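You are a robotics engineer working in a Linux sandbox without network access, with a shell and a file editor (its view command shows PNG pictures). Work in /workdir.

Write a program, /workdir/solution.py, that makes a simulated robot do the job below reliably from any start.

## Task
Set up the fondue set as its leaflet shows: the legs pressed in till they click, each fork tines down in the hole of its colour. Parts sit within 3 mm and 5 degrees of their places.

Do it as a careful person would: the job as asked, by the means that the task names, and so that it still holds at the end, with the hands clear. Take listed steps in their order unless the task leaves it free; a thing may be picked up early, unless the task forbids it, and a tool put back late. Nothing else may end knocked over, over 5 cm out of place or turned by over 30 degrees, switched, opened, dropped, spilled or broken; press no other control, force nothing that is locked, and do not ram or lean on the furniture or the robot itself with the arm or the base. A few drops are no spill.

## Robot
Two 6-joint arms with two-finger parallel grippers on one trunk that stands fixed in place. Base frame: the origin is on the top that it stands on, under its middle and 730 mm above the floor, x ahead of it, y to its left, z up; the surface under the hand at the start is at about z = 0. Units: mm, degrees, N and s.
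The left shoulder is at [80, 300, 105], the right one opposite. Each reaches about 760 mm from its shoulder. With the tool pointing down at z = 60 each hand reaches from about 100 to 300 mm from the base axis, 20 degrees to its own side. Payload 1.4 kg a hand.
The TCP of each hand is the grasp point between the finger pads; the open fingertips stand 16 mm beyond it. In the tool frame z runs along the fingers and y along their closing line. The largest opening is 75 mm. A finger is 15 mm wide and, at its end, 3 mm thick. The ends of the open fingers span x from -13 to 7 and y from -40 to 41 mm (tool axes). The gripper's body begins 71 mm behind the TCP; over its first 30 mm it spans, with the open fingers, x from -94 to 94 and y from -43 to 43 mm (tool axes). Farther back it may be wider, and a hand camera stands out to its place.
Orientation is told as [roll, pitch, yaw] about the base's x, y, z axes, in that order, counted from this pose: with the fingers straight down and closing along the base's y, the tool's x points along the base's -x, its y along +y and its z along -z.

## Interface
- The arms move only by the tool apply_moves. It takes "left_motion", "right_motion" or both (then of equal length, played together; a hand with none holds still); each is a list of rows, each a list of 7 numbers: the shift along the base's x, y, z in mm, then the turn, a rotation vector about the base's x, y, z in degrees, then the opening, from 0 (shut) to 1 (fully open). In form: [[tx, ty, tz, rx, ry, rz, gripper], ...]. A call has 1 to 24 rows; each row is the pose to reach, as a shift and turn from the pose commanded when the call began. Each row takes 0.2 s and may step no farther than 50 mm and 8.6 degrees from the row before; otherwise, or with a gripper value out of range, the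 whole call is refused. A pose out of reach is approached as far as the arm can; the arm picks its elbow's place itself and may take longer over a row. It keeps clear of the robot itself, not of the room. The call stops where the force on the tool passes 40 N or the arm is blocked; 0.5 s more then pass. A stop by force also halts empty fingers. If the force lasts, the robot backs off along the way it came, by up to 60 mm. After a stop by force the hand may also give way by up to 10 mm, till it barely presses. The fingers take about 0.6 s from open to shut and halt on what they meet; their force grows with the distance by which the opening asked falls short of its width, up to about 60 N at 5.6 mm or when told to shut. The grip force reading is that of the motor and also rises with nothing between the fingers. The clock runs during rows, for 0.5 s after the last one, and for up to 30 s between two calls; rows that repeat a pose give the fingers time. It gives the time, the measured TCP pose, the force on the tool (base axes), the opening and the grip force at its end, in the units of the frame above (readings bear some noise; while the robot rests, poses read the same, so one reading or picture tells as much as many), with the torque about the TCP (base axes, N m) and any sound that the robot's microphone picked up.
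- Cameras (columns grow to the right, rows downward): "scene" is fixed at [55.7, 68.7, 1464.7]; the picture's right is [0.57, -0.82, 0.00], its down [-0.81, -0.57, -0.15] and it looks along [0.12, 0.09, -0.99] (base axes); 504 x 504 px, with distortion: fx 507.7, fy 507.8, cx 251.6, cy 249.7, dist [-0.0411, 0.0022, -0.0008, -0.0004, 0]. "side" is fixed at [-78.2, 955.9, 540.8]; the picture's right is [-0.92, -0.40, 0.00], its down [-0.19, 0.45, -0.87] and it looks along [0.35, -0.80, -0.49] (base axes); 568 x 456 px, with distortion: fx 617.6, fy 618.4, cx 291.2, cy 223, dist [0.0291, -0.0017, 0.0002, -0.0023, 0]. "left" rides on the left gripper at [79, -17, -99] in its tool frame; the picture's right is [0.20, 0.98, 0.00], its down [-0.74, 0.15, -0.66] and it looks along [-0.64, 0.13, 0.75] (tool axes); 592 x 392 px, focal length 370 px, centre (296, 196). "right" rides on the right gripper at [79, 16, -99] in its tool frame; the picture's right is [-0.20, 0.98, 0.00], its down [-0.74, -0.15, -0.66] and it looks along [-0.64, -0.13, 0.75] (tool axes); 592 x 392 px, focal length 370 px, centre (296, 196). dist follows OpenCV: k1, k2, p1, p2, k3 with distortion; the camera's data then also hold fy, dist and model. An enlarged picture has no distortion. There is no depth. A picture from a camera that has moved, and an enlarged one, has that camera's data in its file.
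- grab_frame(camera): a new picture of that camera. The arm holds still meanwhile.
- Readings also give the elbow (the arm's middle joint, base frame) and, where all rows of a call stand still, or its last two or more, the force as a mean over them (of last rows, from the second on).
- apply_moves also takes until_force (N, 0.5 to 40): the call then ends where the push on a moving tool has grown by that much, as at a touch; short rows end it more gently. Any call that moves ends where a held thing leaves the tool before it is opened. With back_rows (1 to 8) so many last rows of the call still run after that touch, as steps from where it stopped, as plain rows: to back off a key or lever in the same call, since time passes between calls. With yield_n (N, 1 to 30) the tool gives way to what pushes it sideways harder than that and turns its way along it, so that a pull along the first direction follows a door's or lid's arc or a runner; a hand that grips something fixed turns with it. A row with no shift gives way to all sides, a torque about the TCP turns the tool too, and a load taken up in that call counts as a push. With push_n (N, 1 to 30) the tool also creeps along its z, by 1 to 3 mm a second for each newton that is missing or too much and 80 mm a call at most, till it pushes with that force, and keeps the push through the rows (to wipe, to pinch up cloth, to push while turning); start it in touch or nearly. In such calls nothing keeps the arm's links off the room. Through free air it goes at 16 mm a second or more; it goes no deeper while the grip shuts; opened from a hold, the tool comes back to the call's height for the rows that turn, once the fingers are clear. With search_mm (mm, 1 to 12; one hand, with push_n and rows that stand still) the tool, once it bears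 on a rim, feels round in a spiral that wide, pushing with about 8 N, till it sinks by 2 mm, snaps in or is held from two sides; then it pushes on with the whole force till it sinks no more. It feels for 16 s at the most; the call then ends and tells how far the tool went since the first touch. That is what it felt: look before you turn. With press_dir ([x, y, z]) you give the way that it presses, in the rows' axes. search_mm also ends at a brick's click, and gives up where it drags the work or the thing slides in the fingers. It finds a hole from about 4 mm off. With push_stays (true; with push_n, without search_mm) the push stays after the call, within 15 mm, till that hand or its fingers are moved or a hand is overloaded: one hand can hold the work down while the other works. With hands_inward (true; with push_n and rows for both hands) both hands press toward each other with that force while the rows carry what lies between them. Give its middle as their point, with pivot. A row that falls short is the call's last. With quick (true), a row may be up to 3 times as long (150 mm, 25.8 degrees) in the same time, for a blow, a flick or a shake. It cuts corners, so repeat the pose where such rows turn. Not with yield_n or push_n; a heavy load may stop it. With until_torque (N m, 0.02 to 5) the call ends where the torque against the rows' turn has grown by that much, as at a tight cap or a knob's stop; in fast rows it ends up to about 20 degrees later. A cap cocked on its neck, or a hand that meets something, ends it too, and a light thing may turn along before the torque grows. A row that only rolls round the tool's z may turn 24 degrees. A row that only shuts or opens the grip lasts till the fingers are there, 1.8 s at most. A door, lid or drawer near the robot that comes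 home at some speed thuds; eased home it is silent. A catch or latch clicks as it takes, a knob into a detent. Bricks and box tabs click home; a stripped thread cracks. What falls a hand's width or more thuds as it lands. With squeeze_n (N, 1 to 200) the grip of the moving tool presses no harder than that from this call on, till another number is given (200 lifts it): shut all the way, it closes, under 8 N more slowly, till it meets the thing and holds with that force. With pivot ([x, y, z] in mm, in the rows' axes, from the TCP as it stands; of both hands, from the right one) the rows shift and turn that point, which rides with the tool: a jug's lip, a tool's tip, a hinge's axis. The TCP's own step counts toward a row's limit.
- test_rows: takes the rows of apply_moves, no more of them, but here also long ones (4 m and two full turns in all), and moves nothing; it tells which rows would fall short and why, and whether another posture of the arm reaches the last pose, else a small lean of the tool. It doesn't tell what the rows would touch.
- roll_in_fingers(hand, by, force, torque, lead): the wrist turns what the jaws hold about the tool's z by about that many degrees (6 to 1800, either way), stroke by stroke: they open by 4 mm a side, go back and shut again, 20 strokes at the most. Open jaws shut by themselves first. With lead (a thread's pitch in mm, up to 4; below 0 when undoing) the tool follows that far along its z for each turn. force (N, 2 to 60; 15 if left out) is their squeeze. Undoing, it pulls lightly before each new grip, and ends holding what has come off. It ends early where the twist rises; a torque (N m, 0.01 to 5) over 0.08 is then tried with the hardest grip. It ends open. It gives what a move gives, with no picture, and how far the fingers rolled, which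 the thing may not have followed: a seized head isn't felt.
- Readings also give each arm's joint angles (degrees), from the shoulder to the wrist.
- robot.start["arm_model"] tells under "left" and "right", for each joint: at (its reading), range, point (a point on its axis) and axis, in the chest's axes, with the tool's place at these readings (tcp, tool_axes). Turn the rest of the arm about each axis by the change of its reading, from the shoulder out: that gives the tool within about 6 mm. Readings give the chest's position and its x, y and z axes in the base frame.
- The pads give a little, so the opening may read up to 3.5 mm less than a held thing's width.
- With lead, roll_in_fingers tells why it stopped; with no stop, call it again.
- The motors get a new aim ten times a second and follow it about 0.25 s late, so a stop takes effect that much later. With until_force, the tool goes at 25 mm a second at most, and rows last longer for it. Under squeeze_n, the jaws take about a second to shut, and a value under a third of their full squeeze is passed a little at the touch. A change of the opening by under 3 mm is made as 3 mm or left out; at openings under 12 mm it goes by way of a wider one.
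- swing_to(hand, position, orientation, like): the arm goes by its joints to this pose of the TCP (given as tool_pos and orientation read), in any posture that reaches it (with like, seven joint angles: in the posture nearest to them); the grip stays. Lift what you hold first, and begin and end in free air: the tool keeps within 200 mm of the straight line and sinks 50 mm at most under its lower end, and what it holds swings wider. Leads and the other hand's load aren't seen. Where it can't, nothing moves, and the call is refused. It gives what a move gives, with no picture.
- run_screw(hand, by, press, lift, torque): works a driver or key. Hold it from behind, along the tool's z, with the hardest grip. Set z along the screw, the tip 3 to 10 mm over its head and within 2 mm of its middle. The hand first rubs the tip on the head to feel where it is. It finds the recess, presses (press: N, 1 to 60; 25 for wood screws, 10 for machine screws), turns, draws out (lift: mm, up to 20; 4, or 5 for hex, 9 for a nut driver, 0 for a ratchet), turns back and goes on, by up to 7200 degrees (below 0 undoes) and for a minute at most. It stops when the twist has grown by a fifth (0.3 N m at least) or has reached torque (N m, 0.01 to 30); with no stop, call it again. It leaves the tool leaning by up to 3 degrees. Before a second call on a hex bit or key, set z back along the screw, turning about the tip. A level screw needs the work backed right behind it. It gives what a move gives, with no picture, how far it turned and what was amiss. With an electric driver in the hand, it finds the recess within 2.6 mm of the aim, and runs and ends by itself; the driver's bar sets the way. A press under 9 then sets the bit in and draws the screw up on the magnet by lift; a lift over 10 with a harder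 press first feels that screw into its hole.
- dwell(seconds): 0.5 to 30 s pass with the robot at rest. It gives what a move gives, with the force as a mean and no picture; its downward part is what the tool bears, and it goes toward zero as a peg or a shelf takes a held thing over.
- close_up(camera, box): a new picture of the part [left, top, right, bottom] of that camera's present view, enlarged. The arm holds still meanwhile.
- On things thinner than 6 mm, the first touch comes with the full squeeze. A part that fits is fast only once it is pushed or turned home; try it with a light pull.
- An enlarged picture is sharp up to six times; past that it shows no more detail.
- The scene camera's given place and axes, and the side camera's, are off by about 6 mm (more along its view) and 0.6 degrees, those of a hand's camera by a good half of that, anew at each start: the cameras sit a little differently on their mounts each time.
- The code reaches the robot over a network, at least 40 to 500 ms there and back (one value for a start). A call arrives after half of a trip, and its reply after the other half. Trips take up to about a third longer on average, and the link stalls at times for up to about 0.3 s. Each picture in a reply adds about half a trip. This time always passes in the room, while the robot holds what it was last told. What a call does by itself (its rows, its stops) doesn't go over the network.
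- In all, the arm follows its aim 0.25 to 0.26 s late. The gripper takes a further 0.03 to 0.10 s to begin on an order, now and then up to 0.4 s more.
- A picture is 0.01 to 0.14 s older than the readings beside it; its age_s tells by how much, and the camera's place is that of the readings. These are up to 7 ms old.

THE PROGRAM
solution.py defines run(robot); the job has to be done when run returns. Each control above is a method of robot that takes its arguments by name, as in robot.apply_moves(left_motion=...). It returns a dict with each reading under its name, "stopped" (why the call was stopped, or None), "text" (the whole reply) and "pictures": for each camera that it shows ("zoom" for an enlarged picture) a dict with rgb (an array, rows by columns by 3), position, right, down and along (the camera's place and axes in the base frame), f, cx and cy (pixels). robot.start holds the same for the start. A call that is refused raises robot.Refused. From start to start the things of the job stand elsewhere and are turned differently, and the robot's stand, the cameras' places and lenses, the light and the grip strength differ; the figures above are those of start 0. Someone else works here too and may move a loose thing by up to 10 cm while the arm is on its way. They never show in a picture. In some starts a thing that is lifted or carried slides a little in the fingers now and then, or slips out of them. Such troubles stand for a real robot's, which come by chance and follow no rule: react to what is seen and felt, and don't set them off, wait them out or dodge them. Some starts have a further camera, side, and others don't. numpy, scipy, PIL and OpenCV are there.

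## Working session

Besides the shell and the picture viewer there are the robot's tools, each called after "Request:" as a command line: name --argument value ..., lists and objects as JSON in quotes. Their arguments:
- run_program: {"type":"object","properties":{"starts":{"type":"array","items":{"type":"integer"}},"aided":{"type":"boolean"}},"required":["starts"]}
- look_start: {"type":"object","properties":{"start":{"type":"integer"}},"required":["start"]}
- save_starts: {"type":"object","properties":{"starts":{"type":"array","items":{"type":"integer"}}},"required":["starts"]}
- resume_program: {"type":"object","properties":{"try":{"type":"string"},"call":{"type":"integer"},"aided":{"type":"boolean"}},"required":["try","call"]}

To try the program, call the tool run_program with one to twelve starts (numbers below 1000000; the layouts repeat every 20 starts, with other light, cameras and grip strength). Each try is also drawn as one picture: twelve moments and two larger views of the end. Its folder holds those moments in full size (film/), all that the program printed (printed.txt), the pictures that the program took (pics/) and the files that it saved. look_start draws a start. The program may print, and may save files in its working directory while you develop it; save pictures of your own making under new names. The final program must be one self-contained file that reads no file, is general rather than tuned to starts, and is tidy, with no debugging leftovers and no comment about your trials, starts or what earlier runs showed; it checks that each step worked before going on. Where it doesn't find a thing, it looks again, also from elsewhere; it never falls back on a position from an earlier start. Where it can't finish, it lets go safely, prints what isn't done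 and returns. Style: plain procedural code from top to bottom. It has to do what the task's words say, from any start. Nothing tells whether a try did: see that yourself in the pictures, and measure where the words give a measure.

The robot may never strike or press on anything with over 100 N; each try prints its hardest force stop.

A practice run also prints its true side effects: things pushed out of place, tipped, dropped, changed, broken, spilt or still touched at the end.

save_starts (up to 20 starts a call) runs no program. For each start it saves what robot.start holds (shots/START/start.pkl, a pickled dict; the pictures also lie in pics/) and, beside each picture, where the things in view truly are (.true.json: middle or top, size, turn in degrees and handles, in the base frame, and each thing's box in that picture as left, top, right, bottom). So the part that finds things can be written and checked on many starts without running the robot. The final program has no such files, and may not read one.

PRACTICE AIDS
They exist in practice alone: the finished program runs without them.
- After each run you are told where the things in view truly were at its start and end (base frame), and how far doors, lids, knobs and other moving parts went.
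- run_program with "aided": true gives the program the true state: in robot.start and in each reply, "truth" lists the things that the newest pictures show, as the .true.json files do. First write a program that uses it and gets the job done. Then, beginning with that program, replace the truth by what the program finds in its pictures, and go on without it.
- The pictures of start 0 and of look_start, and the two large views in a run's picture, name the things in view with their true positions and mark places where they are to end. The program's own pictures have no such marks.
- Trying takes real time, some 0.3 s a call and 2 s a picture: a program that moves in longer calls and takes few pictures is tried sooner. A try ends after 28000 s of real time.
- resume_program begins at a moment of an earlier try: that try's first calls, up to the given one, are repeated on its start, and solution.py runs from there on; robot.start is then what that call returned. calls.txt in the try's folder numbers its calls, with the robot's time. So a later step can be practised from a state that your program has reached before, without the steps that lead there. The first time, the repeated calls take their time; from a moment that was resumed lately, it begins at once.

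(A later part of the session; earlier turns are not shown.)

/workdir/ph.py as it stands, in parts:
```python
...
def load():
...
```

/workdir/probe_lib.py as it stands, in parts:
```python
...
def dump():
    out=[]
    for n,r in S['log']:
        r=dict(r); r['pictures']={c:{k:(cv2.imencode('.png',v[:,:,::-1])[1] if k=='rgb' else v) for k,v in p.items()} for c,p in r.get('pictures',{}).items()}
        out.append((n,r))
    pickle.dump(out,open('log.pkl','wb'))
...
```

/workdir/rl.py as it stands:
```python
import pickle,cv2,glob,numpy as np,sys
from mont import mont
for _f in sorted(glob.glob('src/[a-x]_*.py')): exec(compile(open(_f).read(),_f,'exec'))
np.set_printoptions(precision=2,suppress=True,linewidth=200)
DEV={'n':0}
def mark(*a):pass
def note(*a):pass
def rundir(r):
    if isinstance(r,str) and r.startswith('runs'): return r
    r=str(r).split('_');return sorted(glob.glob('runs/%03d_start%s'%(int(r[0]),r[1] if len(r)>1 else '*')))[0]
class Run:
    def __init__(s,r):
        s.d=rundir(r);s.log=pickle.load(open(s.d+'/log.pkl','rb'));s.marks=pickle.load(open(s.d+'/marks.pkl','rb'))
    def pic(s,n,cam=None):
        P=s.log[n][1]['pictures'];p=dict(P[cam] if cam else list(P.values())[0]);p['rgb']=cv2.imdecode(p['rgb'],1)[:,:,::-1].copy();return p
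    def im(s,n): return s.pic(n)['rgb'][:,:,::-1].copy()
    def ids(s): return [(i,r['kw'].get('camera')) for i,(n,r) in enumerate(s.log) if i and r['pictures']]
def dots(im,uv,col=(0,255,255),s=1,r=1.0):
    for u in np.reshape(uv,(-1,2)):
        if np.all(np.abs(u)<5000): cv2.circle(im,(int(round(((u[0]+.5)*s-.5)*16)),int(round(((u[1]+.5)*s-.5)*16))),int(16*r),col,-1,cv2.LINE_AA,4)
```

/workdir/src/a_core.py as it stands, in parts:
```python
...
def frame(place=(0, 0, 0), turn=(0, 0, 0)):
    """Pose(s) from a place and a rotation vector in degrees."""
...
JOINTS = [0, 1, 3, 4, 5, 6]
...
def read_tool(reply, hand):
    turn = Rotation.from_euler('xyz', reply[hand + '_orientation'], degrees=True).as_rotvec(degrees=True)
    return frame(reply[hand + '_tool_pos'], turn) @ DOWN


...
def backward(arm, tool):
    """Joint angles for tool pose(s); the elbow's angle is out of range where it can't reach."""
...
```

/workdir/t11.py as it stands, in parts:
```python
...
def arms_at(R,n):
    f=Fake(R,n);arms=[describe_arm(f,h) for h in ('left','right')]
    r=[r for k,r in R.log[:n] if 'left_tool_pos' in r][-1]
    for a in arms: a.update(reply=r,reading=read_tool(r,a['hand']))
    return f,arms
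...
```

```bash
cd /workdir && cat > t23.py <<'E'
from t11 import *
out=[]
for d in sorted(glob.glob('runs/01[789]_*')+glob.glob('runs/02*')):
    R=Run(d);f,arms=arms_at(R,1)
    for arm in arms:
        h=arm['hand'];cmd=read_tool(R.log[0][1],h)
        for i,(k,r) in enumerate(R.log):
            rows=r['kw'].get(h+'_motion')
            if not rows: continue
            w=np.array(rows[-1]);cmd=frame(cmd[:3,3]+w[:3],w[3:6])@frame(-cmd[:3,3])@cmd
            q=backward(arm,cmd);g=np.array(r[h+'_joint angles'])[JOINTS]
            stop=bool(r['stopped'] or 'out of reach' in r['text'])
            if stop: cmd=read_tool(r,h)
            out.append((d[5:],i,h,q,g,stop,np.array(r[h+'_contact_force'])))
pickle.dump(out,open('/tmp/q.pkl','wb'))
E
python3 t23.py; python3 - <<'E'
import pickle,numpy as np
np.set_printoptions(precision=1,suppress=True,linewidth=200)
out=pickle.load(open('/tmp/q.pkl','rb'))
S=[o for o in out if o[3][3]>84.8 and not o[5]]
print(len(out),len(S))
for o in sorted(S,key=lambda o:(o[2],o[3][5]))[::max(len(S)//36,1)]: print(o[0],o[1],o[2][0],o[3][3:],'short %.1f'%(o[3][3]-o[4][3]))
print('other big free-air misses')
for o in out:
    if np.abs(o[3]-o[4]).max()>2 and not o[5] and o[3][3]<84.8 and np.linalg.norm(o[6])<11: print(o[0],o[1],o[2][0],o[3],o[3]-o[4])
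E
```

```text
11908 83
018_start72 47 l [ 84.8  90.1 -99.8] short 0.0
017_start5 2061 l [ 88.7  81.  -50.8] short 1.3
017_start5 900 l [ 86.1  91.4 -36.3] short 0.5
019_start75 455 l [ 86.4  98.2 -25.8] short -0.3
018_start69 421 l [ 85.1  89.9 -22.9] short 0.1
017_start5 822 l [86.6 90.6 -4.5] short 0.5
017_start5 626 l [86.4 94.4  1.6] short 0.4
017_start5 701 l [85.8 91.9  5.2] short -0.4
017_start5 936 l [87.5 92.7  8.8] short 0.6
018_start70 395 l [86.7 79.6  9.6] short 0.0
017_start5 975 l [87.  94.3 11.7] short 0.2
017_start5 1432 l [86.3 90.5 12.6] short 0.3
018_start72 275 l [85.1 91.8 15.8] short -0.1
017_start5 2112 l [87.3 90.9 18.2] short 0.2
017_start5 736 l [87.8 95.8 18.9] short 0.1
018_start70 330 l [85.8 97.  20.9] short -0.0
020_start84 274 l [85.  95.5 33.5] short -0.1
017_start5 894 l [87.6 90.1 48.5] short 0.7
018_start68 45 l [85.  87.9 62.6] short 0.3
017_start5 919 l [87.4 90.3 65.1] short 0.5
017_start5 878 l [87.2 90.2 65.1] short 0.2
017_start5 1404 l [87.3 90.6 65.2] short 0.2
017_start5 992 l [87.5 90.3 65.2] short 0.3
017_start5 1352 l [87.3 90.2 65.3] short 0.2
017_start5 1039 l [87.5 90.3 65.4] short 0.3
017_start5 1071 l [87.5 90.3 65.4] short 0.3
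017_start5 1742 l [87.1 90.3 65.5] short 0.3
017_start5 1690 l [87.5 90.6 65.6] short 0.4
017_start5 1643 l [87.5 90.4 65.7] short 0.4
017_start5 1596 l [87.5 90.6 65.7] short 0.4
017_start5 1934 l [87.2 90.3 65.7] short 0.3
017_start5 1789 l [87.3 90.6 65.9] short 0.4
017_start5 1887 l [87.8 90.6 65.9] short 0.6
020_start84 305 l [85.7 78.4 67.7] short 0.2
018_start72 339 l [87.3 70.7 74.6] short -0.1
018_start72 373 l [85.5 85.6 92.6] short -0.3
018_start61 123 r [ 86.6  90.2 -51. ] short 1.5
020_start81 333 r [85.8 89.3 67.8] short 3.4
020_start81 304 r [ 87.5 106.8  73.8] short 3.6
020_start81 292 r [ 87.1 106.7  74.1] short 3.2
017_start21 263 r [ 86.3 106.5  74.8] short 2.3
018_start61 45 r [85.1 86.4 94.3] short -0.3
other big free-air misses
017_start21 113 r [ 38.4  34.6  77.   70.1 103.2 -71.7] [-0.2  0.4  0.1 -1.2 -2.   0.3]
017_start21 114 r [ 38.4  34.6  77.2  69.7 102.9 -71.8] [-0.2  0.4  0.3 -1.6 -2.3  0.1]
017_start21 115 r [ 38.5  34.6  77.4  69.3 102.6 -71.8] [-0.   0.3  0.6 -2.1 -2.5  0.1]
017_start21 299 r [ 21.7   9.1  78.1  72.8 102.6  53.6] [-0.1 -0.3  0.1 -2.  -0.3  0.3]
017_start21 324 r [-67.9 -35.9 146.   52.9  60.  113.1] [ 0.2 -0.4  0.2 -0.4  0.1  2.6]
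017_start21 326 r [-66.7 -34.7 152.9  44.   60.2 116.5] [ 0.7 -0.4  0.2 -0.2  0.3  6. ]
017_start21 328 r [-66.3 -31.4 158.9  34.6  60.3 119.1] [ 1.3 -0.5  0.4 -0.4  1.2  8.8]
017_start21 329 r [-66.3 -31.4 158.9  34.6  60.3 119.1] [ 1.1 -0.6  0.5 -0.5  1.3  8.8]
017_start21 331 r [-13.  -13.7  95.9  48.1  85.6  32.1] [ 2.8  0.5 -0.9  0.2  2.3 -5.8]
017_start21 332 r [  9.6 -10.5 102.7  24.6  96.5  -0.6] [ 2.6  1.1 -0.4 -0.7  2.5 -6.3]
017_start21 334 r [ 11.4 -13.8 113.2  11.5  97.1  -6.6] [ 2.6  0.6  0.1 -1.1  2.6 -6.5]
017_start21 341 r [ 10.5  -9.4 105.9  20.4  95.7  -5.2] [ 2.4  0.8 -0.4 -0.2  2.3 -5.9]
017_start21 342 r [ 10.5  -9.3 105.5  21.   95.6  -5.2] [ 2.3  0.9 -0.5 -0.   2.2 -6. ]
017_start21 343 r [ 10.4  -9.2 105.4  21.2  95.5  -5.2] [ 2.6  0.8 -0.2 -0.2  2.5 -6.1]
017_start21 344 r [ 10.6  -9.3 105.5  21.2  95.7  -5.2] [ 2.6  0.6 -0.1 -0.2  2.6 -6.1]
017_start21 345 r [ 10.6  -9.4 105.6  21.2  95.8  -5.2] [ 2.6  0.8 -0.5 -0.2  2.8 -6.1]
017_start21 347 r [ 10.7  -9.5 107.9  18.9  96.   -5.3] [ 2.7  0.5 -0.1 -0.6  2.9 -6.2]
017_start21 348 r [ 10.7  -9.6 115.8  11.2  96.   -5.3] [ 2.6  0.7 -0.  -0.7  2.6 -6. ]
017_start21 349 r [ 11.2 -12.3 122.4   4.2  96.7  -5.6] [ 2.8  1.  -0.4 -0.6  3.  -6.2]
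017_start21 351 r [ 11.2 -12.3 122.4   4.2  96.7  -5.6] [ 2.7  0.9 -0.4 -0.6  2.6 -6.3]
017_start21 352 r [ 12.7 -20.9 123.8  11.5  98.   -4.8] [ 2.8  0.7 -0.1 -0.3  2.6 -6. ]
017_start21 353 r [ 12.7 -20.9 123.8  11.5  98.   -4.8] [ 2.8  0.9 -0.3 -0.3  2.6 -6. ]
017_start21 354 r [ 12.1 -18.7 119.7  16.4  97.   -4.4] [ 2.7  0.9 -0.6  0.2  2.3 -5.8]
017_start21 355 r [ 10.9 -13.  115.7  14.6  95.9  -5. ] [ 2.4  0.9 -0.5 -0.3  1.9 -6.3]
017_start21 357 r [ 12.1 -18.7 119.7  16.4  97.   -4.4] [ 2.6  0.7  0.  -0.3  2.4 -5.9]
017_start21 364 r [-11.4 -36.2 129.9  65.8  87.8  19.8] [ 4.5  0.6 -0.3 -0.3  1.6 -2.8]
017_start21 366 r [-15.6  -4.2 109.1  80.7  88.   76. ] [ 2.   1.1 -0.6 -0.4 -0.1 -5.1]
017_start21 368 r [ -7.4 -10.7 119.6  66.5  87.6 -16.4] [ 3.2 -0.5  0.7 -0.7  0.4 -4.2]
017_start21 370 r [ -6.7  -8.9 125.3  58.7  87.7 -16. ] [ 3.2 -0.   0.7 -1.   0.4 -4.3]
017_start21 372 r [ -6.8  -6.1 130.4  50.9  87.7 -16.1] [ 3.  -0.3  0.5 -0.5  0.4 -4.4]
017_start21 373 r [ -6.8  -6.1 130.4  50.9  87.7 -16.1] [ 3.  -0.3  0.5 -0.6  0.4 -4.4]
017_start21 374 r [ -6.8  -8.9 122.2  61.9  87.7 -16.1] [ 3.2 -0.3  0.3 -0.3  0.4 -4.2]
017_start21 376 r [ 43.7   3.4 106.9  64.9  87.1 -45.4] [ 1.7  0.5  0.1 -0.7  0.3 -5.8]
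017_start21 378 r [ 43.7   8.1 119.6  47.8  87.1 -45.5] [ 1.8  0.6  0.5 -1.4  0.3 -5.7]
017_start21 381 r [ 43.7   5.  112.9  57.5  87.1 -45.5] [ 1.8  0.3  0.  -0.6  0.7 -5.6]
017_start21 382 r [ 45.  -22.8 127.6  54.7  90.9 -59.3] [ 2.3  0.6  0.6 -1.4  1.  -5.2]
017_start21 384 r [ 55.6  22.7  87.8  84.1 107.   28. ] [ 1.3  2.4 -2.6  0.9 -0.2 -6. ]
017_start21 386 r [ 11.8 -19.  136.5  47.6  64.3 105.6] [ 1.4  2.4 -1.  -1.9  0.2 -5.6]
017_start21 388 r [ 12.  -16.7 142.4  39.3  64.4 106.2] [ 1.1  2.6 -1.2 -1.7  0.1 -6.1]
017_start21 390 r [ 12.1 -13.2 147.1  31.3  64.4 106. ] [ 1.3  2.6 -1.3 -1.7  0.2 -5.9]
017_start21 391 r [ 12.1 -13.2 147.1  31.3  64.4 106. ] [ 1.1  2.3 -1.3 -1.5  0.2 -6. ]
017_start21 392 r [ 12.1 -18.4 139.5  44.1  64.4 106. ] [ 1.2  2.1 -1.  -1.5  0.2 -5.9]
017_start21 394 r [ 13.8 -34.1 116.3  40.1  96.   14.8] [ 4.1  0.5  0.1 -0.9  3.4 -5.2]
017_start21 395 r [ 13.9 -22.3 116.   17.6 100.8  -3.5] [ 3.4  0.8 -0.3 -0.7  3.2 -6.1]
017_start21 397 r [ 14.3 -22.8 119.4  14.3 100.9  -3.7] [ 3.1  0.8 -0.4 -0.5  3.2 -6.1]
017_start21 404 r [ 13.9 -22.1 119.2  14.4 100.8  -3.5] [ 2.8  0.9 -0.5 -0.3  2.7 -6. ]
017_start21 405 r [ 13.7 -22.  119.1  14.6 100.5  -3.5] [ 3.1  0.8 -0.1 -0.7  2.9 -6.2]
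017_start21 407 r [ 13.8 -22.3 121.9  12.1 100.5  -3.6] [ 2.9  1.  -0.3 -0.8  2.7 -6.2]
017_start21 408 r [ 13.8 -22.3 129.6   4.4 100.5  -3.6] [ 2.9  1.   0.  -1.1  2.6 -6.2]
017_start21 409 r [ 14.4 -24.8 135.8  -2.3 101.4  -4.1] [ 3.1  0.9  0.2 -1.5  3.2 -6.4]
017_start21 411 r [ 14.4 -24.8 135.8  -2.3 101.4  -4.1] [ 3.1  1.   0.  -0.9  3.2 -6.4]
017_start21 412 r [ 17.5 -34.6 136.8   6.8 104.3  -2.9] [ 3.5  1.3 -0.2 -0.4  3.5 -5.8]
017_start21 413 r [ 17.5 -34.6 136.8   6.8 104.3  -2.9] [ 3.7  1.2 -0.2 -0.5  3.9 -5.9]
017_start21 414 r [ 16.  -30.5 130.9  12.  102.5  -2.3] [ 3.2  1.2 -0.1 -0.6  2.9 -5.9]
017_start21 415 r [ 14.1 -24.5 127.8   8.9 100.8  -3.2] [ 3.2  0.9  0.1 -1.   2.9 -6.5]
017_start21 417 r [ 16.  -30.5 130.9  12.  102.5  -2.3] [ 3.5  0.9  0.1 -0.5  3.2 -5.9]
017_start21 419 r [ 14.1 -24.4 127.7   8.8 100.8  -3.2] [ 3.1  1.  -0.3 -0.9  2.8 -6.5]
017_start21 421 r [ 16.  -30.5 130.9  12.  102.5  -2.3] [ 3.3  0.8  0.1 -0.5  3.  -6. ]
017_start21 423 r [ 14.  -24.2 127.6   8.8 100.8  -3.2] [ 2.7  1.  -0.3 -0.8  2.6 -6.6]
017_start21 425 r [ 16.  -30.5 130.9  12.  102.5  -2.3] [ 3.3  0.7  0.2 -0.5  3.  -6. ]
017_start21 427 r [ 14.  -24.1 127.6   8.7 100.7  -3.2] [ 2.9  1.  -0.2 -0.8  2.6 -6.5]
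017_start21 429 r [ 16.  -30.5 130.9  12.  102.5  -2.3] [ 3.4  1.2 -0.  -0.7  3.2 -5.9]
017_start21 436 r [-41.2 -22.9 123.7  59.   87.3   4.2] [ 3.6 -0.6  0.7  0.1  1.5 -3.5]
017_start21 438 r [-44.6   8.9  95.7  81.1  88.   61. ] [ 1.5  0.6 -0.2 -0.1  0.1 -5.4]
017_start21 440 r [-68.9 -23.7 137.2  52.8  64.  103.5] [ 0.9 -0.   0.5 -0.8  0.1 -6.1]
017_start21 442 r [-67.8 -21.4 142.8  44.   64.3 104.9] [ 0.7  0.1  0.8 -1.4  0.3 -6.2]
017_start21 444 r [-67.5 -18.2 148.7  34.8  64.5 105.2] [ 0.8 -0.4  0.7 -0.9  0.4 -6.1]
017_start21 445 r [-67.5 -18.2 148.7  34.8  64.5 105.2] [ 0.7 -0.1  0.5 -0.6 -0.  -6.5]
017_start21 446 r [-67.5 -22.8 140.6  47.5  64.5 105.2] [ 0.6 -0.1  0.4 -0.6 -0.1 -6.7]
017_start21 448 r [-20.9 -38.6 122.9  52.2  88.   37.9] [ 4.7  0.7 -0.5 -0.5  3.4 -4.4]
017_start21 449 r [ 15.9 -28.4 119.2  20.7 102.4  -2.8] [ 3.4  1.1  0.  -1.1  3.3 -6. ]
017_start21 451 r [ 15.9 -29.  123.   17.2 102.5  -2.8] [ 3.3  0.9  0.1 -1.1  3.3 -6. ]
017_start21 458 r [ 15.9 -28.7 123.5  16.5 102.8  -2.8] [ 3.4  1.1  0.  -1.1  3.3 -6. ]
017_start21 459 r [ 16.  -28.6 123.5  16.6 102.6  -2.9] [ 3.2  1.1 -0.1 -0.9  2.9 -6.2]
017_start21 461 r [ 15.9 -28.9 125.9  14.6 102.4  -3. ] [ 3.5  0.9  0.1 -1.1  3.5 -6. ]
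017_start21 462 r [ 15.9 -29.4 133.8   7.  102.4  -3. ] [ 3.6  1.   0.3 -1.5  3.6 -6. ]
017_start21 463 r [ 16.7 -32.3 139.8   0.9 103.6  -3.5] [ 3.9  1.2  0.  -1.4  4.1 -6.1]
017_start21 465 r [ 16.7 -32.3 139.8   0.9 103.6  -3.5] [ 3.9  1.3 -0.4 -0.7  4.1 -6.1]
017_start21 466 r [ 20.9 -42.  139.6  11.3 107.4  -1.8] [ 4.7  1.3  0.1 -0.9  4.8 -5.4]
017_start21 467 r [ 20.9 -42.  139.6  11.3 107.4  -1.8] [ 4.   1.3 -0.1 -0.8  3.7 -5.7]
017_start21 468 r [ 20.5 -39.4 134.8  16.9 107.   -0.6] [ 4.1  1.2 -0.1 -0.6  3.9 -5.7]
017_start21 469 r [ 17.7 -33.4 132.7  12.7 104.4  -1.9] [ 3.7  1.5 -0.4 -0.9  3.7 -5.9]
017_start21 471 r [ 20.5 -39.4 134.8  16.9 107.   -0.6] [ 4.1  1.4  0.2 -0.8  4.2 -5.2]
017_start21 473 r [ 17.7 -33.3 132.6  12.6 104.4  -1.9] [ 3.7  1.5 -0.3 -1.1  3.7 -5.9]
017_start21 475 r [ 20.5 -39.4 134.8  16.9 107.   -0.6] [ 4.3  1.5 -0.2 -0.6  4.4 -5.1]
017_start21 477 r [ 17.6 -33.1 132.5  12.5 104.3  -1.9] [ 3.6  1.2 -0.3 -1.   3.4 -6.2]
017_start21 479 r [ 20.5 -39.4 134.8  16.9 107.   -0.6] [ 4.   1.3  0.  -0.7  4.  -5.6]
017_start21 481 r [ 17.6 -33.  132.5  12.4 104.3  -2. ] [ 3.4  1.2 -0.  -1.2  3.3 -6.3]
017_start21 483 r [ 20.5 -39.4 134.8  16.9 107.   -0.6] [ 4.2  1.1  0.2 -0.7  4.1 -5.5]
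017_start21 485 r [ 17.5 -32.8 132.4  12.3 104.2  -2. ] [ 3.7  1.4 -0.2 -1.3  3.5 -6.2]
017_start21 487 r [ 20.5 -39.4 134.8  16.9 107.   -0.6] [ 4.   1.2  0.3 -1.   4.  -5.6]
017_start21 489 r [ 17.4 -32.7 132.4  12.2 104.2  -2. ] [ 3.8  1.2 -0.2 -1.   3.7 -6.2]
017_start21 491 r [ 20.5 -39.4 134.8  16.9 107.   -0.6] [ 4.   1.2  0.  -0.6  4.  -5.6]
017_start21 498 r [-21.2 -33.8 129.2  64.   88.3   6.4] [ 4.3 -0.1  0.6 -0.4  1.4 -3.1]
017_start21 500 r [-26.7  -0.8 106.5  80.   88.   61.1] [ 2.   1.  -0.5 -0.2 -0.3 -5.1]
017_start21 502 r [-16.8  -8.5 116.7  67.2  87.7 -25.2] [ 2.8 -0.9  1.1 -0.8  0.4 -4.4]
017_start21 504 r [-17.2  -7.7 123.2  59.6  87.7 -25.8] [ 3.  -0.7  1.5 -1.2  0.3 -4.3]
017_start21 506 r [-17.2  -4.6 128.8  51.   87.6 -26. ] [ 3.  -0.6  1.2 -0.7  0.6 -4.5]
017_start21 507 r [-17.2  -4.6 128.8  51.   87.6 -26. ] [ 3.  -0.8  1.3 -0.7  0.6 -4.4]
017_start21 508 r [-17.2  -7.3 120.6  61.9  87.6 -26. ] [ 3.2 -0.8  1.3 -0.6  0.5 -4.3]
017_start21 510 r [ 43.7   3.5 107.1  64.6  87.1 -45.3] [ 1.9  1.1 -0.7 -0.5  0.4 -5.6]
017_start21 512 r [ 43.8   8.3 118.8  48.2  87.  -45.3] [ 1.6  0.9 -0.1 -0.7  0.3 -5.8]
017_start21 514 r [ 43.8   8.3 118.8  48.2  87.  -45.3] [ 1.6  0.8 -0.2 -0.6  0.2 -5.8]
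017_start21 515 r [ 43.8   5.3 112.1  57.9  87.  -45.3] [ 1.8  0.6 -0.4 -0.3  0.3 -5.6]
017_start21 516 r [ 45.6 -21.7 126.8  54.7  90.7 -59.2] [ 2.1 -0.2  0.9 -1.1  0.9 -5.8]
017_start21 518 r [ 56.1  22.7  87.6  84.2 107.2  27.7] [ 1.3  2.7 -2.5  0.6  0.2 -5.7]
017_start21 520 r [ 12.1 -17.5 135.6  47.5  64.2 105.3] [ 1.3  1.7 -0.7 -1.9 -0.2 -5.6]
017_start21 522 r [ 12.4 -16.3 142.3  38.9  64.1 105.9] [ 1.3  2.8 -1.5 -1.9  0.2 -5.8]
017_start21 524 r [ 12.7 -11.7 146.6  30.2  64.4 106.1] [ 1.5  2.2 -1.1 -1.8  0.4 -5.9]
017_start21 525 r [ 12.7 -11.7 146.6  30.2  64.4 106.1] [ 1.4  2.2 -1.2 -1.6  0.6 -5.9]
017_start21 526 r [ 12.7 -17.  139.2  43.   64.4 106.1] [ 1.2  2.4 -1.2 -1.7  0.3 -6. ]
017_start21 528 r [ 19.4 -31.9 113.2  36.  102.2   9.7] [ 3.9  0.7  0.2 -1.   3.7 -5.7]
017_start21 529 r [ 20.  -36.6 122.5  26.3 106.2  -0.7] [ 3.8  0.5  0.  -0.5  3.7 -5.9]
017_start21 531 r [ 20.  -38.2 126.2  23.9 106.2  -0.9] [ 3.7  0.7  0.2 -1.   3.5 -6. ]
017_start21 538 r [ 20.4 -38.1 127.3  22.7 106.8  -1.1] [ 4.   1.   0.5 -1.6  3.9 -6. ]
017_start21 539 r [ 20.5 -37.9 127.6  22.  107.   -1.2] [ 4.2  1.4 -0.  -1.3  4.2 -6. ]
017_start21 541 r [ 20.7 -38.1 129.7  20.3 107.2  -1.2] [ 4.1  1.3 -0.1 -1.   3.9 -5.7]
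017_start21 542 r [ 20.7 -39.3 137.9  13.3 107.2  -1.2] [ 3.9  1.5 -0.2 -1.1  3.7 -5.8]
017_start21 543 r [ 22.1 -42.9 143.8   8.1 109.   -1.6] [ 4.3  1.6  0.1 -1.8  4.5 -5.9]
017_start21 545 r [ 22.1 -42.9 143.8   8.1 109.   -1.6] [ 4.3  1.7 -0.1 -1.3  4.4 -5.8]
017_start21 546 r [ 29.1 -51.7 141.8  20.1 115.4   1.4] [ 4.7  2.1 -0.4 -0.8  4.6 -5.2]
017_start21 547 r [ 29.1 -51.7 141.8  20.1 115.4   1.4] [ 4.4  2.1 -0.1 -1.3  4.4 -5.5]
017_start21 548 r [ 25.8 -47.1 136.1  24.2 111.8   1.8] [ 4.8  2.  -0.6 -0.3  4.8 -5. ]
017_start21 549 r [ 21.7 -41.3 134.9  19.  108.1  -0.2] [ 4.4  1.9 -0.4 -0.9  4.4 -5.8]
017_start21 551 r [ 25.8 -47.1 136.1  24.2 111.8   1.8] [ 4.8  1.7 -0.3 -0.2  4.8 -5. ]
017_start21 553 r [ 21.6 -41.2 134.8  18.8 108.   -0.3] [ 4.2  1.6 -0.1 -1.1  4.2 -5.9]
017_start21 555 r [ 25.8 -47.1 136.1  24.2 111.8   1.8] [ 4.7  1.6  0.  -0.9  4.6 -5.2]
017_start21 557 r [ 21.5 -41.1 134.8  18.7 107.9  -0.3] [ 4.1  1.6 -0.2 -1.3  4.  -5.8]
017_start21 559 r [ 25.8 -47.1 136.1  24.2 111.8   1.8] [ 4.7  1.5  0.2 -1.   4.7 -5.3]
017_start21 561 r [ 21.4 -40.9 134.8  18.6 107.9  -0.3] [ 3.8  1.6 -0.1 -1.1  3.8 -5.8]
017_start21 563 r [ 25.8 -47.1 136.1  24.2 111.8   1.8] [ 5.4  1.8  0.  -0.9  5.3 -5. ]
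017_start21 565 r [ 21.4 -40.8 134.7  18.5 107.8  -0.4] [ 4.2  1.5  0.1 -1.4  4.1 -5.7]
017_start21 567 r [ 25.8 -47.1 136.1  24.2 111.8   1.8] [ 5.1  1.9 -0.2 -0.9  5.  -5.1]
017_start21 569 r [ 21.3 -40.7 134.7  18.4 107.7  -0.4] [ 3.9  1.4 -0.  -1.3  3.8 -5.8]
017_start21 571 r [ 25.8 -47.1 136.1  24.2 111.8   1.8] [ 4.7  1.6  0.1 -0.9  4.7 -5.2]
017_start21 578 r [  3.5 -14.6  97.   83.7  91.1  -3.8] [ 3.3  0.2  0.4 -0.5  0.9 -4.1]
017_start42 14 r [58.6 48.  26.3 79.7 90.7  1.5] [ 0.   1.3 -2.5  1.3  0.   0. ]
017_start42 568 r [ 39.4  37.1  38.9  84.1  59.7 -92.8] [ 0.1  1.2 -2.   1.   0.  -0.4]
017_start5 1865 l [31.8 41.1 48.4 75.6 91.7 45.6] [ 0.1  1.4 -2.3  1.1  0.2 -0.1]
017_start5 1911 l [30.7 18.5 67.  80.3 91.4 -0.4] [ 0.2  1.2 -2.1  0.9  0.2  0.1]
017_start5 2084 l [ 35.1  36.7  66.6  68.2 119.1 104.2] [ 0.1  1.3 -2.3  1.4 -0.1  0.4]
018_start61 271 r [41.  33.9 74.3 45.9 80.9 -5. ] [ 0.1 -0.2  1.  -2.2 -0.9  0.2]
018_start61 347 r [-70.7 -36.6 155.4  42.8  55.1 113. ] [ 0.2 -0.2 -0.1  0.3  0.   3.6]
018_start61 349 r [-70.5 -32.9 161.1  33.2  55.3 115. ] [-0.2  0.3 -0.3  0.2  0.2  5.7]
018_start61 350 r [-70.5 -32.9 161.1  33.2  55.3 115. ] [ 0.  -0.3 -0.1  0.3  0.3  5.7]
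018_start61 351 r [-70.4 -37.6 152.1  46.9  55.3 115. ] [ 0.2 -0.6  0.   0.5  0.1  5.3]
018_start61 354 r [-11.4 -11.6  91.5  47.4  84.1  30. ] [ 1.3 -0.1 -0.1 -0.4  0.8 -6. ]
018_start61 355 r [  8.4 -10.1 102.5  23.6  94.1   0.3] [ 1.6 -0.1  0.2 -0.4  1.2 -6.3]
018_start61 357 r [  9.8 -10.8 106.4  20.2  95.   -5.2] [ 1.7 -0.2  0.4 -0.5  1.2 -6. ]
< truncated lines 194-380 >
...58.1 115.2] [ 5.8  1.2 -2.1 -0.5  3.3  5.9]
020_start81 344 r [-65.8 -30.7 158.6  33.1  58.  115.6] [ 5.8  0.7 -2.2  0.   3.6  6.5]
020_start81 345 r [-65.8 -30.7 158.6  33.1  58.  115.6] [ 5.5  0.8 -2.3  0.2  3.5  6.4]
020_start81 346 r [-65.7 -35.4 149.7  46.7  58.  115.7] [ 5.7  1.1 -2.5  0.2  3.3  6.2]
020_start81 348 r [-14.3  -3.   92.8  42.8  85.5  44. ] [ 2.5  1.6 -2.4 -0.1  4.1  0.5]
020_start81 349 r [ 9.  -5.  94.6 29.7 96.4  2.5] [ 0.7  0.8  0.  -3.3  1.9 -1.4]
020_start81 351 r [ 9.2 -5.7 98.6 26.1 96.6  1. ] [ 0.9  0.9  0.  -3.5  2.  -1.3]
020_start81 358 r [ 9.4 -5.7 99.4 25.4 96.3  0.8] [ 0.8  1.2 -0.3 -3.3  1.7 -1.2]
020_start81 359 r [ 9.3 -5.1 98.9 25.7 96.1  0.7] [ 0.8  1.2 -0.2 -3.1  1.6 -1.3]
020_start81 360 r [ 9.3 -5.1 98.9 25.8 96.   0.6] [ 1.   1.2 -0.2 -3.   2.  -1.1]
020_start81 361 r [ 9.4 -5.1 98.9 25.9 96.2  0.7] [ 1.1  1.3 -0.5 -2.8  2.1 -1. ]
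020_start81 363 r [  9.4  -5.3 101.3  23.8  96.3   0.8] [ 1.1  1.1 -0.1 -3.2  2.3 -0.9]
020_start81 364 r [  9.4  -5.8 108.6  17.   96.3   0.8] [ 1.1  1.4 -0.4 -3.3  2.3 -0.9]
020_start81 365 r [  9.9  -8.8 114.8  10.6  97.2   0.6] [ 1.   1.4 -0.3 -3.6  2.2 -1.1]
020_start81 366 r [  9.9  -8.9 114.8  10.5  97.1   0.6] [ 0.9  1.3 -0.2 -3.8  2.1 -1.1]
020_start81 367 r [  9.8  -9.1 115.   10.3  97.1   0.5] [ 0.9  1.1 -0.  -4.   2.1 -1.2]
020_start81 368 r [  9.8  -9.2 115.1  10.1  97.    0.5] [ 1.   1.5 -0.3 -3.9  2.2 -1.2]
020_start81 369 r [  9.8  -9.  115.   10.1  97.    0.5] [ 1.   1.6 -0.5 -3.8  2.1 -1.2]
020_start81 370 r [  9.8  -8.9 116.6   8.4  97.    0.5] [ 1.   1.4 -0.2 -4.1  2.2 -1.2]
020_start81 372 r [  9.8  -8.9 116.6   8.4  97.    0.5] [ 1.1  1.4 -0.2 -4.   2.2 -1.2]
020_start81 373 r [ 11.2 -16.7 117.4  15.5  98.2   1.2] [ 1.5  1.1 -0.  -3.1  2.5 -0.7]
020_start81 374 r [ 11.2 -16.7 117.4  15.5  98.2   1.2] [ 1.5  1.3 -0.1 -3.1  2.5 -0.7]
020_start81 375 r [ 11.3 -15.1 113.7  21.2  98.1   2. ] [ 1.3  1.5 -0.5 -2.7  2.3 -0.7]
020_start81 377 r [ 10.4 -10.2 110.   19.9  97.3   1.5] [ 1.3  1.   0.1 -3.3  2.3 -1. ]
020_start81 378 r [ 11.3 -15.1 113.7  21.2  98.1   2. ] [ 1.3  1.   0.3 -3.2  2.5 -0.8]
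020_start81 380 r [ 10.3 -10.1 109.9  19.9  97.2   1.5] [ 1.1  1.4 -0.2 -3.4  2.1 -1.1]
020_start81 381 r [ 11.3 -15.1 113.7  21.2  98.1   2. ] [ 1.5  1.3 -0.1 -3.   2.6 -0.7]
020_start81 383 r [ 10.3 -10.  109.8  19.8  97.2   1.5] [ 1.3  1.3 -0.3 -3.3  2.3 -0.9]
020_start81 384 r [ 11.3 -15.1 113.7  21.2  98.1   2. ] [ 1.   1.2 -0.1 -3.1  2.3 -0.9]
020_start81 386 r [ 10.3  -9.8 109.7  19.8  97.2   1.4] [ 1.2  1.2  0.2 -3.6  2.2 -1.1]
020_start81 387 r [ 11.3 -15.1 113.7  21.2  98.1   2. ] [ 1.1  1.2 -0.1 -3.   2.3 -0.8]
020_start81 389 r [ 10.3  -9.7 109.6  19.8  97.2   1.4] [ 1.1  1.1  0.  -3.3  2.1 -1.2]
020_start81 390 r [ 11.3 -15.1 113.7  21.2  98.1   2. ] [ 1.1  1.1  0.1 -3.1  2.3 -0.8]
020_start81 392 r [ 10.2  -9.6 109.5  19.8  97.2   1.4] [ 1.   1.2 -0.4 -3.2  2.1 -1.2]
020_start81 393 r [ 11.3 -15.1 113.7  21.2  98.1   2. ] [ 1.1  1.3 -0.2 -3.   2.3 -0.9]
020_start81 395 r [ 10.2  -9.5 109.4  19.7  97.1   1.4] [ 1.   1.2 -0.3 -3.4  2.  -1.2]
020_start81 396 r [ 11.3 -15.1 113.7  21.2  98.1   2. ] [ 1.3  1.   0.  -3.   2.4 -0.8]
020_start81 398 r [ 10.2  -9.3 109.3  19.7  97.1   1.4] [ 1.1  1.4 -0.4 -3.3  2.1 -1.1]
020_start81 399 r [ 11.3 -15.1 113.7  21.2  98.1   2. ] [ 1.1  1.2  0.  -3.1  2.3 -0.9]
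020_start81 401 r [ 10.2  -9.2 109.2  19.7  97.1   1.4] [ 0.9  0.9  0.2 -3.3  1.9 -1.2]
020_start81 402 r [ 11.3 -15.1 113.7  21.2  98.1   2. ] [ 1.2  1.1  0.1 -3.1  2.4 -0.8]
020_start81 404 r [ 10.1  -9.1 109.1  19.7  97.1   1.4] [ 0.9  1.1 -0.3 -3.1  2.  -1.2]
020_start81 405 r [ 11.3 -15.1 113.7  21.2  98.1   2. ] [ 1.1  1.1  0.  -3.2  2.3 -0.9]
020_start81 412 r [ -6.8 -36.8 128.8  66.1  91.   29.2] [ 4.1  1.  -1.3 -1.   3.4  2.7]
020_start81 414 r [-11.6  -1.1 104.3  83.3  90.   84.8] [ 2.5  3.  -3.9  1.8  1.9  1.4]
020_start81 424 r [ 36.1  -5.8 114.3  65.9  86.8 -46.6] [-1.7 -0.3 -0.6 -1.5 -0.8 -3.2]
020_start81 426 r [ 35.8  -2.1 128.   48.3  86.7 -47.2] [-1.7 -0.4 -0.3 -1.7 -0.9 -2.8]
020_start81 428 r [ 35.8  -2.1 128.   48.3  86.7 -47.2] [-1.7 -0.5 -0.5 -1.6 -0.9 -2.8]
020_start81 429 r [ 35.8  -4.9 120.7  58.5  86.7 -47.2] [-1.5 -0.  -1.  -1.1 -0.9 -2.6]
020_start81 430 r [ 31.3 -12.7 116.2  70.4  85.7 -60.2] [-1.7  0.2 -1.2 -1.  -1.4 -3. ]
020_start81 432 r [ 31.  -19.6 121.3  64.7  89.8  29.2] [ 0.6  1.3 -1.7 -1.   2.  -0.3]
020_start81 434 r [  6.5 -19.9 130.4  62.2  75.  103.2] [ 1.7  4.  -3.8  0.7  2.   0.1]
020_start81 436 r [  7.1 -18.6 136.7  54.5  75.  103.8] [ 1.5  4.3 -3.8  0.6  2.  -0.3]
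020_start81 438 r [  7.3 -16.2 142.4  46.2  75.  103.9] [ 1.5  4.  -4.2  1.3  2.  -0.4]
020_start81 439 r [  7.3 -16.2 142.4  46.2  75.  103.9] [ 1.5  3.9 -4.3  1.5  2.  -0.4]
020_start81 440 r [  7.3 -19.6 134.   58.   75.  104. ] [ 1.4  3.6 -3.9  1.3  2.  -0.5]
020_start81 442 r [ 12.7 -40.6 125.7  24.9 100.3  12. ] [ 1.7  1.6 -0.1 -3.7  3.  -1.3]
020_start81 443 r [ 13.  -27.1 128.2  -2.1 101.3  -1.6] [ 1.   2.2 -0.  -4.4  1.9 -1.9]
020_start81 445 r [ 13.  -26.7 131.   -5.5 101.5  -1.6] [ 1.   2.5  0.2 -5.2  2.1 -1.6]
020_start81 452 r [ 13.  -26.4 132.2  -7.3 101.6  -1.6] [ 0.9  2.4 -0.3 -4.6  2.1 -1.6]
020_start81 453 r [ 12.9 -26.2 131.8  -7.1 101.6  -1.5] [ 1.1  2.5 -0.4 -4.4  2.3 -1.5]
020_start81 455 r [ 12.9 -26.  133.8  -9.2 101.6  -1.5] [ 1.   2.4  0.1 -5.   2.2 -1.5]
020_start81 456 r [ 12.9 -25.  140.2 -16.6 101.6  -1.5] [ 0.9  2.6  0.4 -5.8  2.1 -1.6]
020_start81 457 r [ 13.4 -26.5 146.  -24.3 102.3  -2.1] [ 1.2  2.8  0.3 -6.6  2.6 -1.9]
020_start81 458 r [ 13.7 -26.7 146.1 -24.9 102.8  -2.3] [ 0.7  3.   0.  -6.6  2.  -1.9]
020_start81 459 r [ 13.2 -26.8 145.9 -24.9 102.1  -2.3] [ 1.   2.7 -0.3 -6.4  2.2 -1.8]
020_start81 460 r [ 13.5 -26.9 145.6 -24.8 102.4  -2.3] [ 1.   2.8 -0.  -7.1  2.4 -1.9]
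020_start81 461 r [ 13.5 -26.9 145.7 -25.1 102.4  -2.4] [ 1.1  2.9 -0.2 -7.1  2.3 -2. ]
020_start81 462 r [ 13.5 -26.3 147.2 -27.2 102.4  -2.4] [ 1.1  3.2 -0.3 -7.1  2.2 -2. ]
020_start81 464 r [ 13.5 -26.3 147.2 -27.2 102.4  -2.4] [ 1.1  3.2 -0.4 -5.2  2.2 -1.8]
020_start81 465 r [ 16.7 -38.8 150.3 -17.7 105.6  -1.9] [ 1.   3.1  0.6 -5.8  2.1 -1.8]
020_start81 466 r [ 16.7 -38.8 150.3 -17.7 105.6  -1.9] [ 0.9  3.4  0.3 -5.7  2.1 -1.8]
020_start81 467 r [ 15.3 -35.1 143.2  -9.  103.9  -0.9] [ 1.1  2.7  0.2 -4.6  2.  -1.5]
020_start81 469 r [ 13.6 -29.  140.6 -12.6 102.2  -1.3] [ 1.3  2.6 -0.3 -4.6  2.2 -1.8]
020_start81 470 r [ 15.3 -35.1 143.2  -9.  103.9  -0.9] [ 1.4  2.6  0.3 -4.7  2.4 -1.5]
020_start81 472 r [ 13.5 -28.8 140.5 -12.7 102.2  -1.4] [ 0.9  2.8 -0.2 -4.8  1.9 -1.9]
020_start81 473 r [ 15.3 -35.1 143.2  -9.  103.9  -0.9] [ 1.2  2.6  0.2 -4.6  2.2 -1.5]
020_start81 475 r [ 13.5 -28.7 140.5 -12.8 102.2  -1.4] [ 1.2  2.8 -0.4 -4.6  2.2 -1.9]
020_start81 476 r [ 15.3 -35.1 143.2  -9.  103.9  -0.9] [ 1.2  2.8  0.1 -4.6  2.2 -1.5]
020_start81 478 r [ 13.4 -28.5 140.4 -12.9 102.1  -1.4] [ 1.   2.7  0.1 -5.   2.  -1.9]
020_start81 479 r [ 15.3 -35.1 143.2  -9.  103.9  -0.9] [ 1.2  2.5  0.4 -4.7  2.2 -1.5]
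020_start81 481 r [ 13.4 -28.4 140.3 -13.  102.1  -1.4] [ 1.1  2.9 -0.2 -5.   2.2 -1.8]
020_start81 482 r [ 15.3 -35.1 143.2  -9.  103.9  -0.9] [ 1.1  2.5  0.3 -4.6  2.2 -1.5]
020_start81 484 r [ 13.4 -28.2 140.2 -13.1 102.   -1.4] [ 1.1  2.6  0.  -4.9  2.  -1.9]
020_start81 485 r [ 15.3 -35.1 143.2  -9.  103.9  -0.9] [ 1.1  2.8 -0.1 -4.5  2.1 -1.5]
020_start81 487 r [ 13.3 -28.1 140.1 -13.1 102.   -1.4] [ 0.9  2.4  0.1 -4.8  1.9 -1.8]
020_start81 488 r [ 15.3 -35.1 143.2  -9.  103.9  -0.9] [ 1.2  2.6  0.4 -4.8  2.2 -1.5]
020_start81 495 r [-36.9 -25.  124.6  57.8  89.5  -2.4] [ 4.1 -0.3 -0.1 -1.8  2.5  2.6]
020_start81 497 r [-39.3  11.2  91.2  82.8  90.2  55.5] [ 2.7  1.6 -2.9  1.   2.   1.6]
020_start81 499 r [-64.6 -22.4 134.4  53.7  66.9 112.9] [ 4.4  1.5 -2.9  1.   2.6  2.8]
020_start81 501 r [-64.1 -20.4 139.8  46.2  67.1 113.7] [ 4.5  1.7 -2.6  1.   2.7  2.7]
020_start81 503 r [-63.8 -17.6 145.5  37.6  67.2 113.9] [ 4.1  1.2 -2.9  2.   2.7  2.2]
020_start81 504 r [-63.8 -17.6 145.5  37.6  67.2 113.9] [ 4.3  0.9 -2.9  2.1  2.8  2.3]
020_start81 505 r [-63.7 -21.5 137.2  49.8  67.2 114. ] [ 4.4  1.5 -2.8  1.4  2.8  2.4]
020_start81 507 r [-19.8 -37.1 121.6  51.5  91.2  44.3] [ 5.7  1.4 -0.9 -1.7  6.1  2.7]
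020_start81 508 r [ 14.1 -27.3 118.8  18.  102.1   1.6] [ 1.3  1.6  0.7 -4.6  2.4 -1.2]
020_start81 510 r [ 14.3 -27.6 122.6  14.5 102.2   1.7] [ 1.2  1.5  0.3 -4.2  2.3 -1.3]
020_start81 517 r [ 14.5 -28.7 124.5  12.9 102.6   1.8] [ 1.3  1.5  0.6 -4.6  2.7 -1.2]
020_start81 518 r [ 14.6 -28.5 124.6  12.6 102.9   1.8] [ 1.3  1.7  0.3 -4.3  2.4 -1.2]
020_start81 519 r [ 14.5 -28.4 124.5  12.7 102.7   1.8] [ 0.9  1.8  0.1 -4.   2.  -1.2]
020_start81 521 r [ 14.3 -28.5 126.6  10.8 102.4   1.8] [ 0.6  1.8  0.  -3.8  1.6 -1.3]
020_start81 522 r [ 14.3 -28.8 133.6   4.1 102.4   1.8] [ 0.7  2.2 -0.  -4.3  1.7 -1.3]
020_start81 523 r [ 14.9 -31.5 138.9  -1.4 103.1   1.3] [ 0.9  2.4  0.3 -5.1  1.9 -1.6]
020_start81 524 r [ 14.9 -31.5 139.   -1.7 103.1   1. ] [ 1.   2.2  0.5 -5.3  2.  -1.9]
020_start81 525 r [ 15.  -31.6 139.2  -2.  103.1   0.8] [ 1.   2.3  0.3 -5.3  2.2 -1.8]
020_start81 526 r [ 15.  -31.6 139.2  -2.1 103.4   0.8] [ 1.   2.3  0.4 -5.5  2.5 -1.8]
020_start81 527 r [ 15.1 -31.7 139.2  -2.3 103.7   0.7] [ 0.7  2.4  0.1 -5.4  2.  -1.9]
020_start81 528 r [ 15.1 -31.5 140.9  -4.1 103.7   0.7] [ 0.9  2.7 -0.  -5.4  2.  -1.8]
020_start81 530 r [ 15.1 -31.5 140.9  -4.1 103.7   0.7] [ 0.8  2.6 -0.  -5.   2.  -1.8]
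020_start81 531 r [ 18.9 -41.7 141.    6.4 107.3   2.1] [ 1.4  2.   0.5 -4.5  2.7 -1.4]
020_start81 532 r [ 18.9 -41.7 141.    6.4 107.3   2.1] [ 1.4  2.   0.5 -4.5  2.7 -1.4]
020_start81 533 r [ 18.3 -39.  135.3  13.3 106.2   3.2] [ 0.9  2.   0.5 -4.   2.  -1.6]
020_start81 535 r [ 16.1 -33.6 133.3   9.5 104.2   2.3] [ 1.1  2.3  0.  -4.4  2.2 -1.5]
020_start81 536 r [ 18.3 -39.  135.3  13.3 106.2   3.2] [ 1.3  1.9  0.7 -4.2  2.4 -1.4]
020_start81 538 r [ 16.  -33.4 133.3   9.4 104.1   2.3] [ 1.2  2.1  0.3 -4.4  2.1 -1.4]
020_start81 539 r [ 18.3 -39.  135.3  13.3 106.2   3.2] [ 0.8  1.8  0.6 -4.   2.  -1.6]
020_start81 541 r [ 16.  -33.3 133.2   9.3 104.1   2.2] [ 1.1  2.   0.2 -4.3  2.1 -1.6]
020_start81 542 r [ 18.3 -39.  135.3  13.3 106.2   3.2] [ 0.8  1.8  0.8 -4.4  2.  -1.6]
020_start81 544 r [ 15.9 -33.1 133.2   9.2 104.    2.2] [ 0.8  1.8  0.6 -4.5  1.8 -1.6]
020_start81 545 r [ 18.3 -39.  135.3  13.3 106.2   3.2] [ 0.6  2.2  0.1 -4.2  1.7 -1.3]
020_start81 547 r [ 15.9 -33.  133.1   9.1 104.    2.2] [ 0.8  2.   0.2 -4.5  1.8 -1.6]
020_start81 548 r [ 18.3 -39.  135.3  13.3 106.2   3.2] [ 1.   1.6  0.9 -4.5  2.2 -1.5]
020_start81 550 r [ 15.8 -32.9 133.    9.  103.9   2.2] [ 0.6  2.1  0.1 -4.6  1.7 -1.6]
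020_start81 551 r [ 18.3 -39.  135.3  13.3 106.2   3.2] [ 1.2  1.8  0.5 -3.9  2.3 -1.2]
020_start81 553 r [ 15.8 -32.7 133.    8.9 103.9   2.1] [ 1.2  1.9 -0.  -4.1  2.2 -1.6]
020_start81 554 r [ 18.3 -39.  135.3  13.3 106.2   3.2] [ 1.1  1.9  0.3 -3.8  2.3 -1.2]
020_start81 556 r [ 15.7 -32.6 132.9   8.8 103.9   2.1] [ 1.   1.8  0.  -4.2  2.1 -1.6]
020_start81 557 r [ 18.3 -39.  135.3  13.3 106.2   3.2] [ 0.8  2.1  0.4 -4.1  2.  -1.3]
020_start81 559 r [ 15.7 -32.4 132.9   8.7 103.8   2.1] [ 1.3  2.   0.6 -4.7  2.3 -1.5]
020_start81 560 r [ 18.3 -39.  135.3  13.3 106.2   3.2] [ 0.9  2.1  0.5 -4.2  2.  -1.3]
020_start81 562 r [ 15.6 -32.3 132.8   8.7 103.8   2.1] [ 0.9  1.9  0.3 -4.3  2.1 -1.6]
020_start81 563 r [ 18.3 -39.  135.3  13.3 106.2   3.2] [ 0.8  1.9  0.5 -4.   2.  -1.3]
020_start81 565 r [ 15.6 -32.1 132.7   8.6 103.7   2.1] [ 0.9  2.   0.2 -4.4  1.9 -1.6]
020_start81 566 r [ 18.3 -39.  135.3  13.3 106.2   3.2] [ 0.9  1.9  0.6 -4.1  2.  -1.2]
020_start81 573 r [-18.1 -34.4 128.4  63.7  90.5  13.8] [ 4.   1.  -1.  -1.5  3.   2.9]
020_start81 575 r [-22.4   1.9 101.5  82.6  90.   70.2] [ 2.6  2.4 -3.6  1.5  1.9  1.4]
020_start81 585 r [ 35.4  -6.3 114.   65.8  85.9 -47.3] [-1.1  0.6 -1.2 -1.3 -0.8 -2.7]
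020_start81 587 r [ 35.7  -2.3 127.7  48.2  86.2 -47.2] [-1.5 -0.  -0.6 -1.4 -0.7 -2.7]
020_start81 589 r [ 35.7  -2.3 127.7  48.2  86.2 -47.2] [-1.5 -0.  -0.6 -1.4 -0.7 -2.7]
020_start81 590 r [ 35.7  -5.1 120.3  58.4  86.2 -47.2] [-1.4  0.2 -1.1 -1.1 -0.7 -2.6]
020_start81 591 r [ 31.9 -12.  115.8  70.1  86.  -60.2] [-1.6  0.2 -1.1 -1.2 -1.2 -2.9]
020_start81 593 r [ 31.5 -18.9 121.   64.4  89.9  29.2] [ 0.9  1.3 -1.3 -1.4  2.2 -0.4]
020_start81 595 r [  7.3 -19.4 130.4  61.7  75.1 103.6] [ 1.6  4.2 -4.   0.8  2.   0.3]
020_start81 597 r [  7.2 -18.3 136.3  54.5  75.  104. ] [ 1.7  4.4 -4.2  1.   2.   0. ]
020_start81 599 r [  7.3 -15.8 141.9  46.5  75.  104. ] [ 1.5  4.4 -4.2  1.2  2.  -0.5]
020_start81 600 r [  7.3 -15.8 141.9  46.5  75.  104. ] [ 1.4  4.3 -4.3  1.3  2.  -0.5]
020_start81 601 r [  7.3 -19.1 133.4  58.2  75.  104. ] [ 1.6  4.5 -4.6  1.3  2.  -0.3]
020_start81 603 r [ 18.7 -38.9 124.   21.9 105.3  11.5] [ 1.1  1.4  0.6 -4.3  2.6 -1.6]
020_start81 604 r [ 19.6 -43.6 134.1   9.  108.    0.6] [ 0.9  2.1  0.7 -5.4  2.  -1.8]
020_start81 606 r [ 19.5 -44.4 137.7   6.1 107.8   0.6] [ 0.8  2.   1.1 -5.8  1.8 -1.8]
020_start81 613 r [ 19.5 -45.  139.4   4.5 107.8   0.8] [ 0.9  2.4  0.9 -5.7  1.9 -1.7]
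020_start81 614 r [ 19.3 -44.5 139.1   4.4 107.6   0.7] [ 0.8  2.6  0.5 -5.4  1.7 -1.8]
020_start81 616 r [ 19.2 -44.7 141.3   2.5 107.4   0.7] [ 0.7  2.4  0.6 -5.3  1.6 -1.8]
020_start81 617 r [ 19.2 -45.3 148.3  -3.9 107.4   0.7] [ 0.9  3.2  0.6 -4.8  1.6 -1.7]
020_start81 618 r [ 20.6 -48.1 153.3  -7.8 108.9   0. ] [ 1.1  3.4  0.7 -5.7  2.1 -2.1]
020_start81 619 r [ 20.8 -48.4 153.3  -8.  109.2  -0.3] [ 1.1  3.4  0.4 -5.6  2.1 -2. ]
020_start81 620 r [ 20.8 -48.3 155.   -9.8 109.2  -0.3] [ 1.2  3.7  0.6 -6.   2.2 -2. ]
020_start81 622 r [ 20.8 -48.3 155.   -9.8 109.2  -0.3] [ 1.1  3.5  0.6 -6.   2.  -2. ]
020_start81 623 r [ 28.6 -60.9 154.6   4.1 116.9   1.5] [ 0.2  2.9  1.1 -6.   1.5 -2.2]
020_start81 624 r [ 28.6 -60.9 154.6   4.1 116.9   1.5] [ 0.2  2.9  1.1 -6.1  1.5 -2.2]
020_start81 625 r [ 24.5 -54.7 147.7   7.3 112.7   2.2] [ 0.4  3.1  0.6 -5.4  1.4 -1.8]
020_start81 627 r [ 20.6 -48.5 146.8   1.6 109.    1.1] [ 0.9  2.8  0.5 -5.6  1.9 -2.2]
020_start81 628 r [ 24.5 -54.7 147.7   7.3 112.7   2.2] [ 0.3  2.7  1.1 -5.6  1.4 -1.8]
020_start85 348 r [  30.4   42.8   33.1   78.1   52.7 -110. ] [-0.   1.5 -3.3  2.1 -0.2 -0.2]
020_start88 206 l [42.6 56.2 27.7 77.1 88.  -2.3] [-0.   1.1 -2.1  1.2 -0.1  0.1]
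020_start88 16 r [ 37.6  53.   25.3  71.9  52.7 103.1] [-0.  -0.9  2.1 -1.1 -0.4  0.2]
020_start91 236 r [-16.3  37.   45.9  84.3  92.4  91.4] [-0.1  0.4 -1.1  2.8 -0.   0.2]
020_start91 309 r [-71.1 -37.1 156.1  42.5  59.7 114.7] [-0.3  0.2 -0.1  0.  -0.1  3.5]
020_start91 312 r [-71.5 -38.5 150.6  48.9  58.2 114.3] [ 0.1  0.4 -0.3  0.1 -0.2  3. ]
020_start91 333 r [-70.  -32.5 160.8  33.2  59.4 113.3] [-0.3  0.1 -0.1  0.3  0.2  2.1]
020_start91 334 r [-70.  -32.5 160.8  33.2  59.4 113.3] [-0.1 -0.  -0.2  0.5  0.2  2.1]
```

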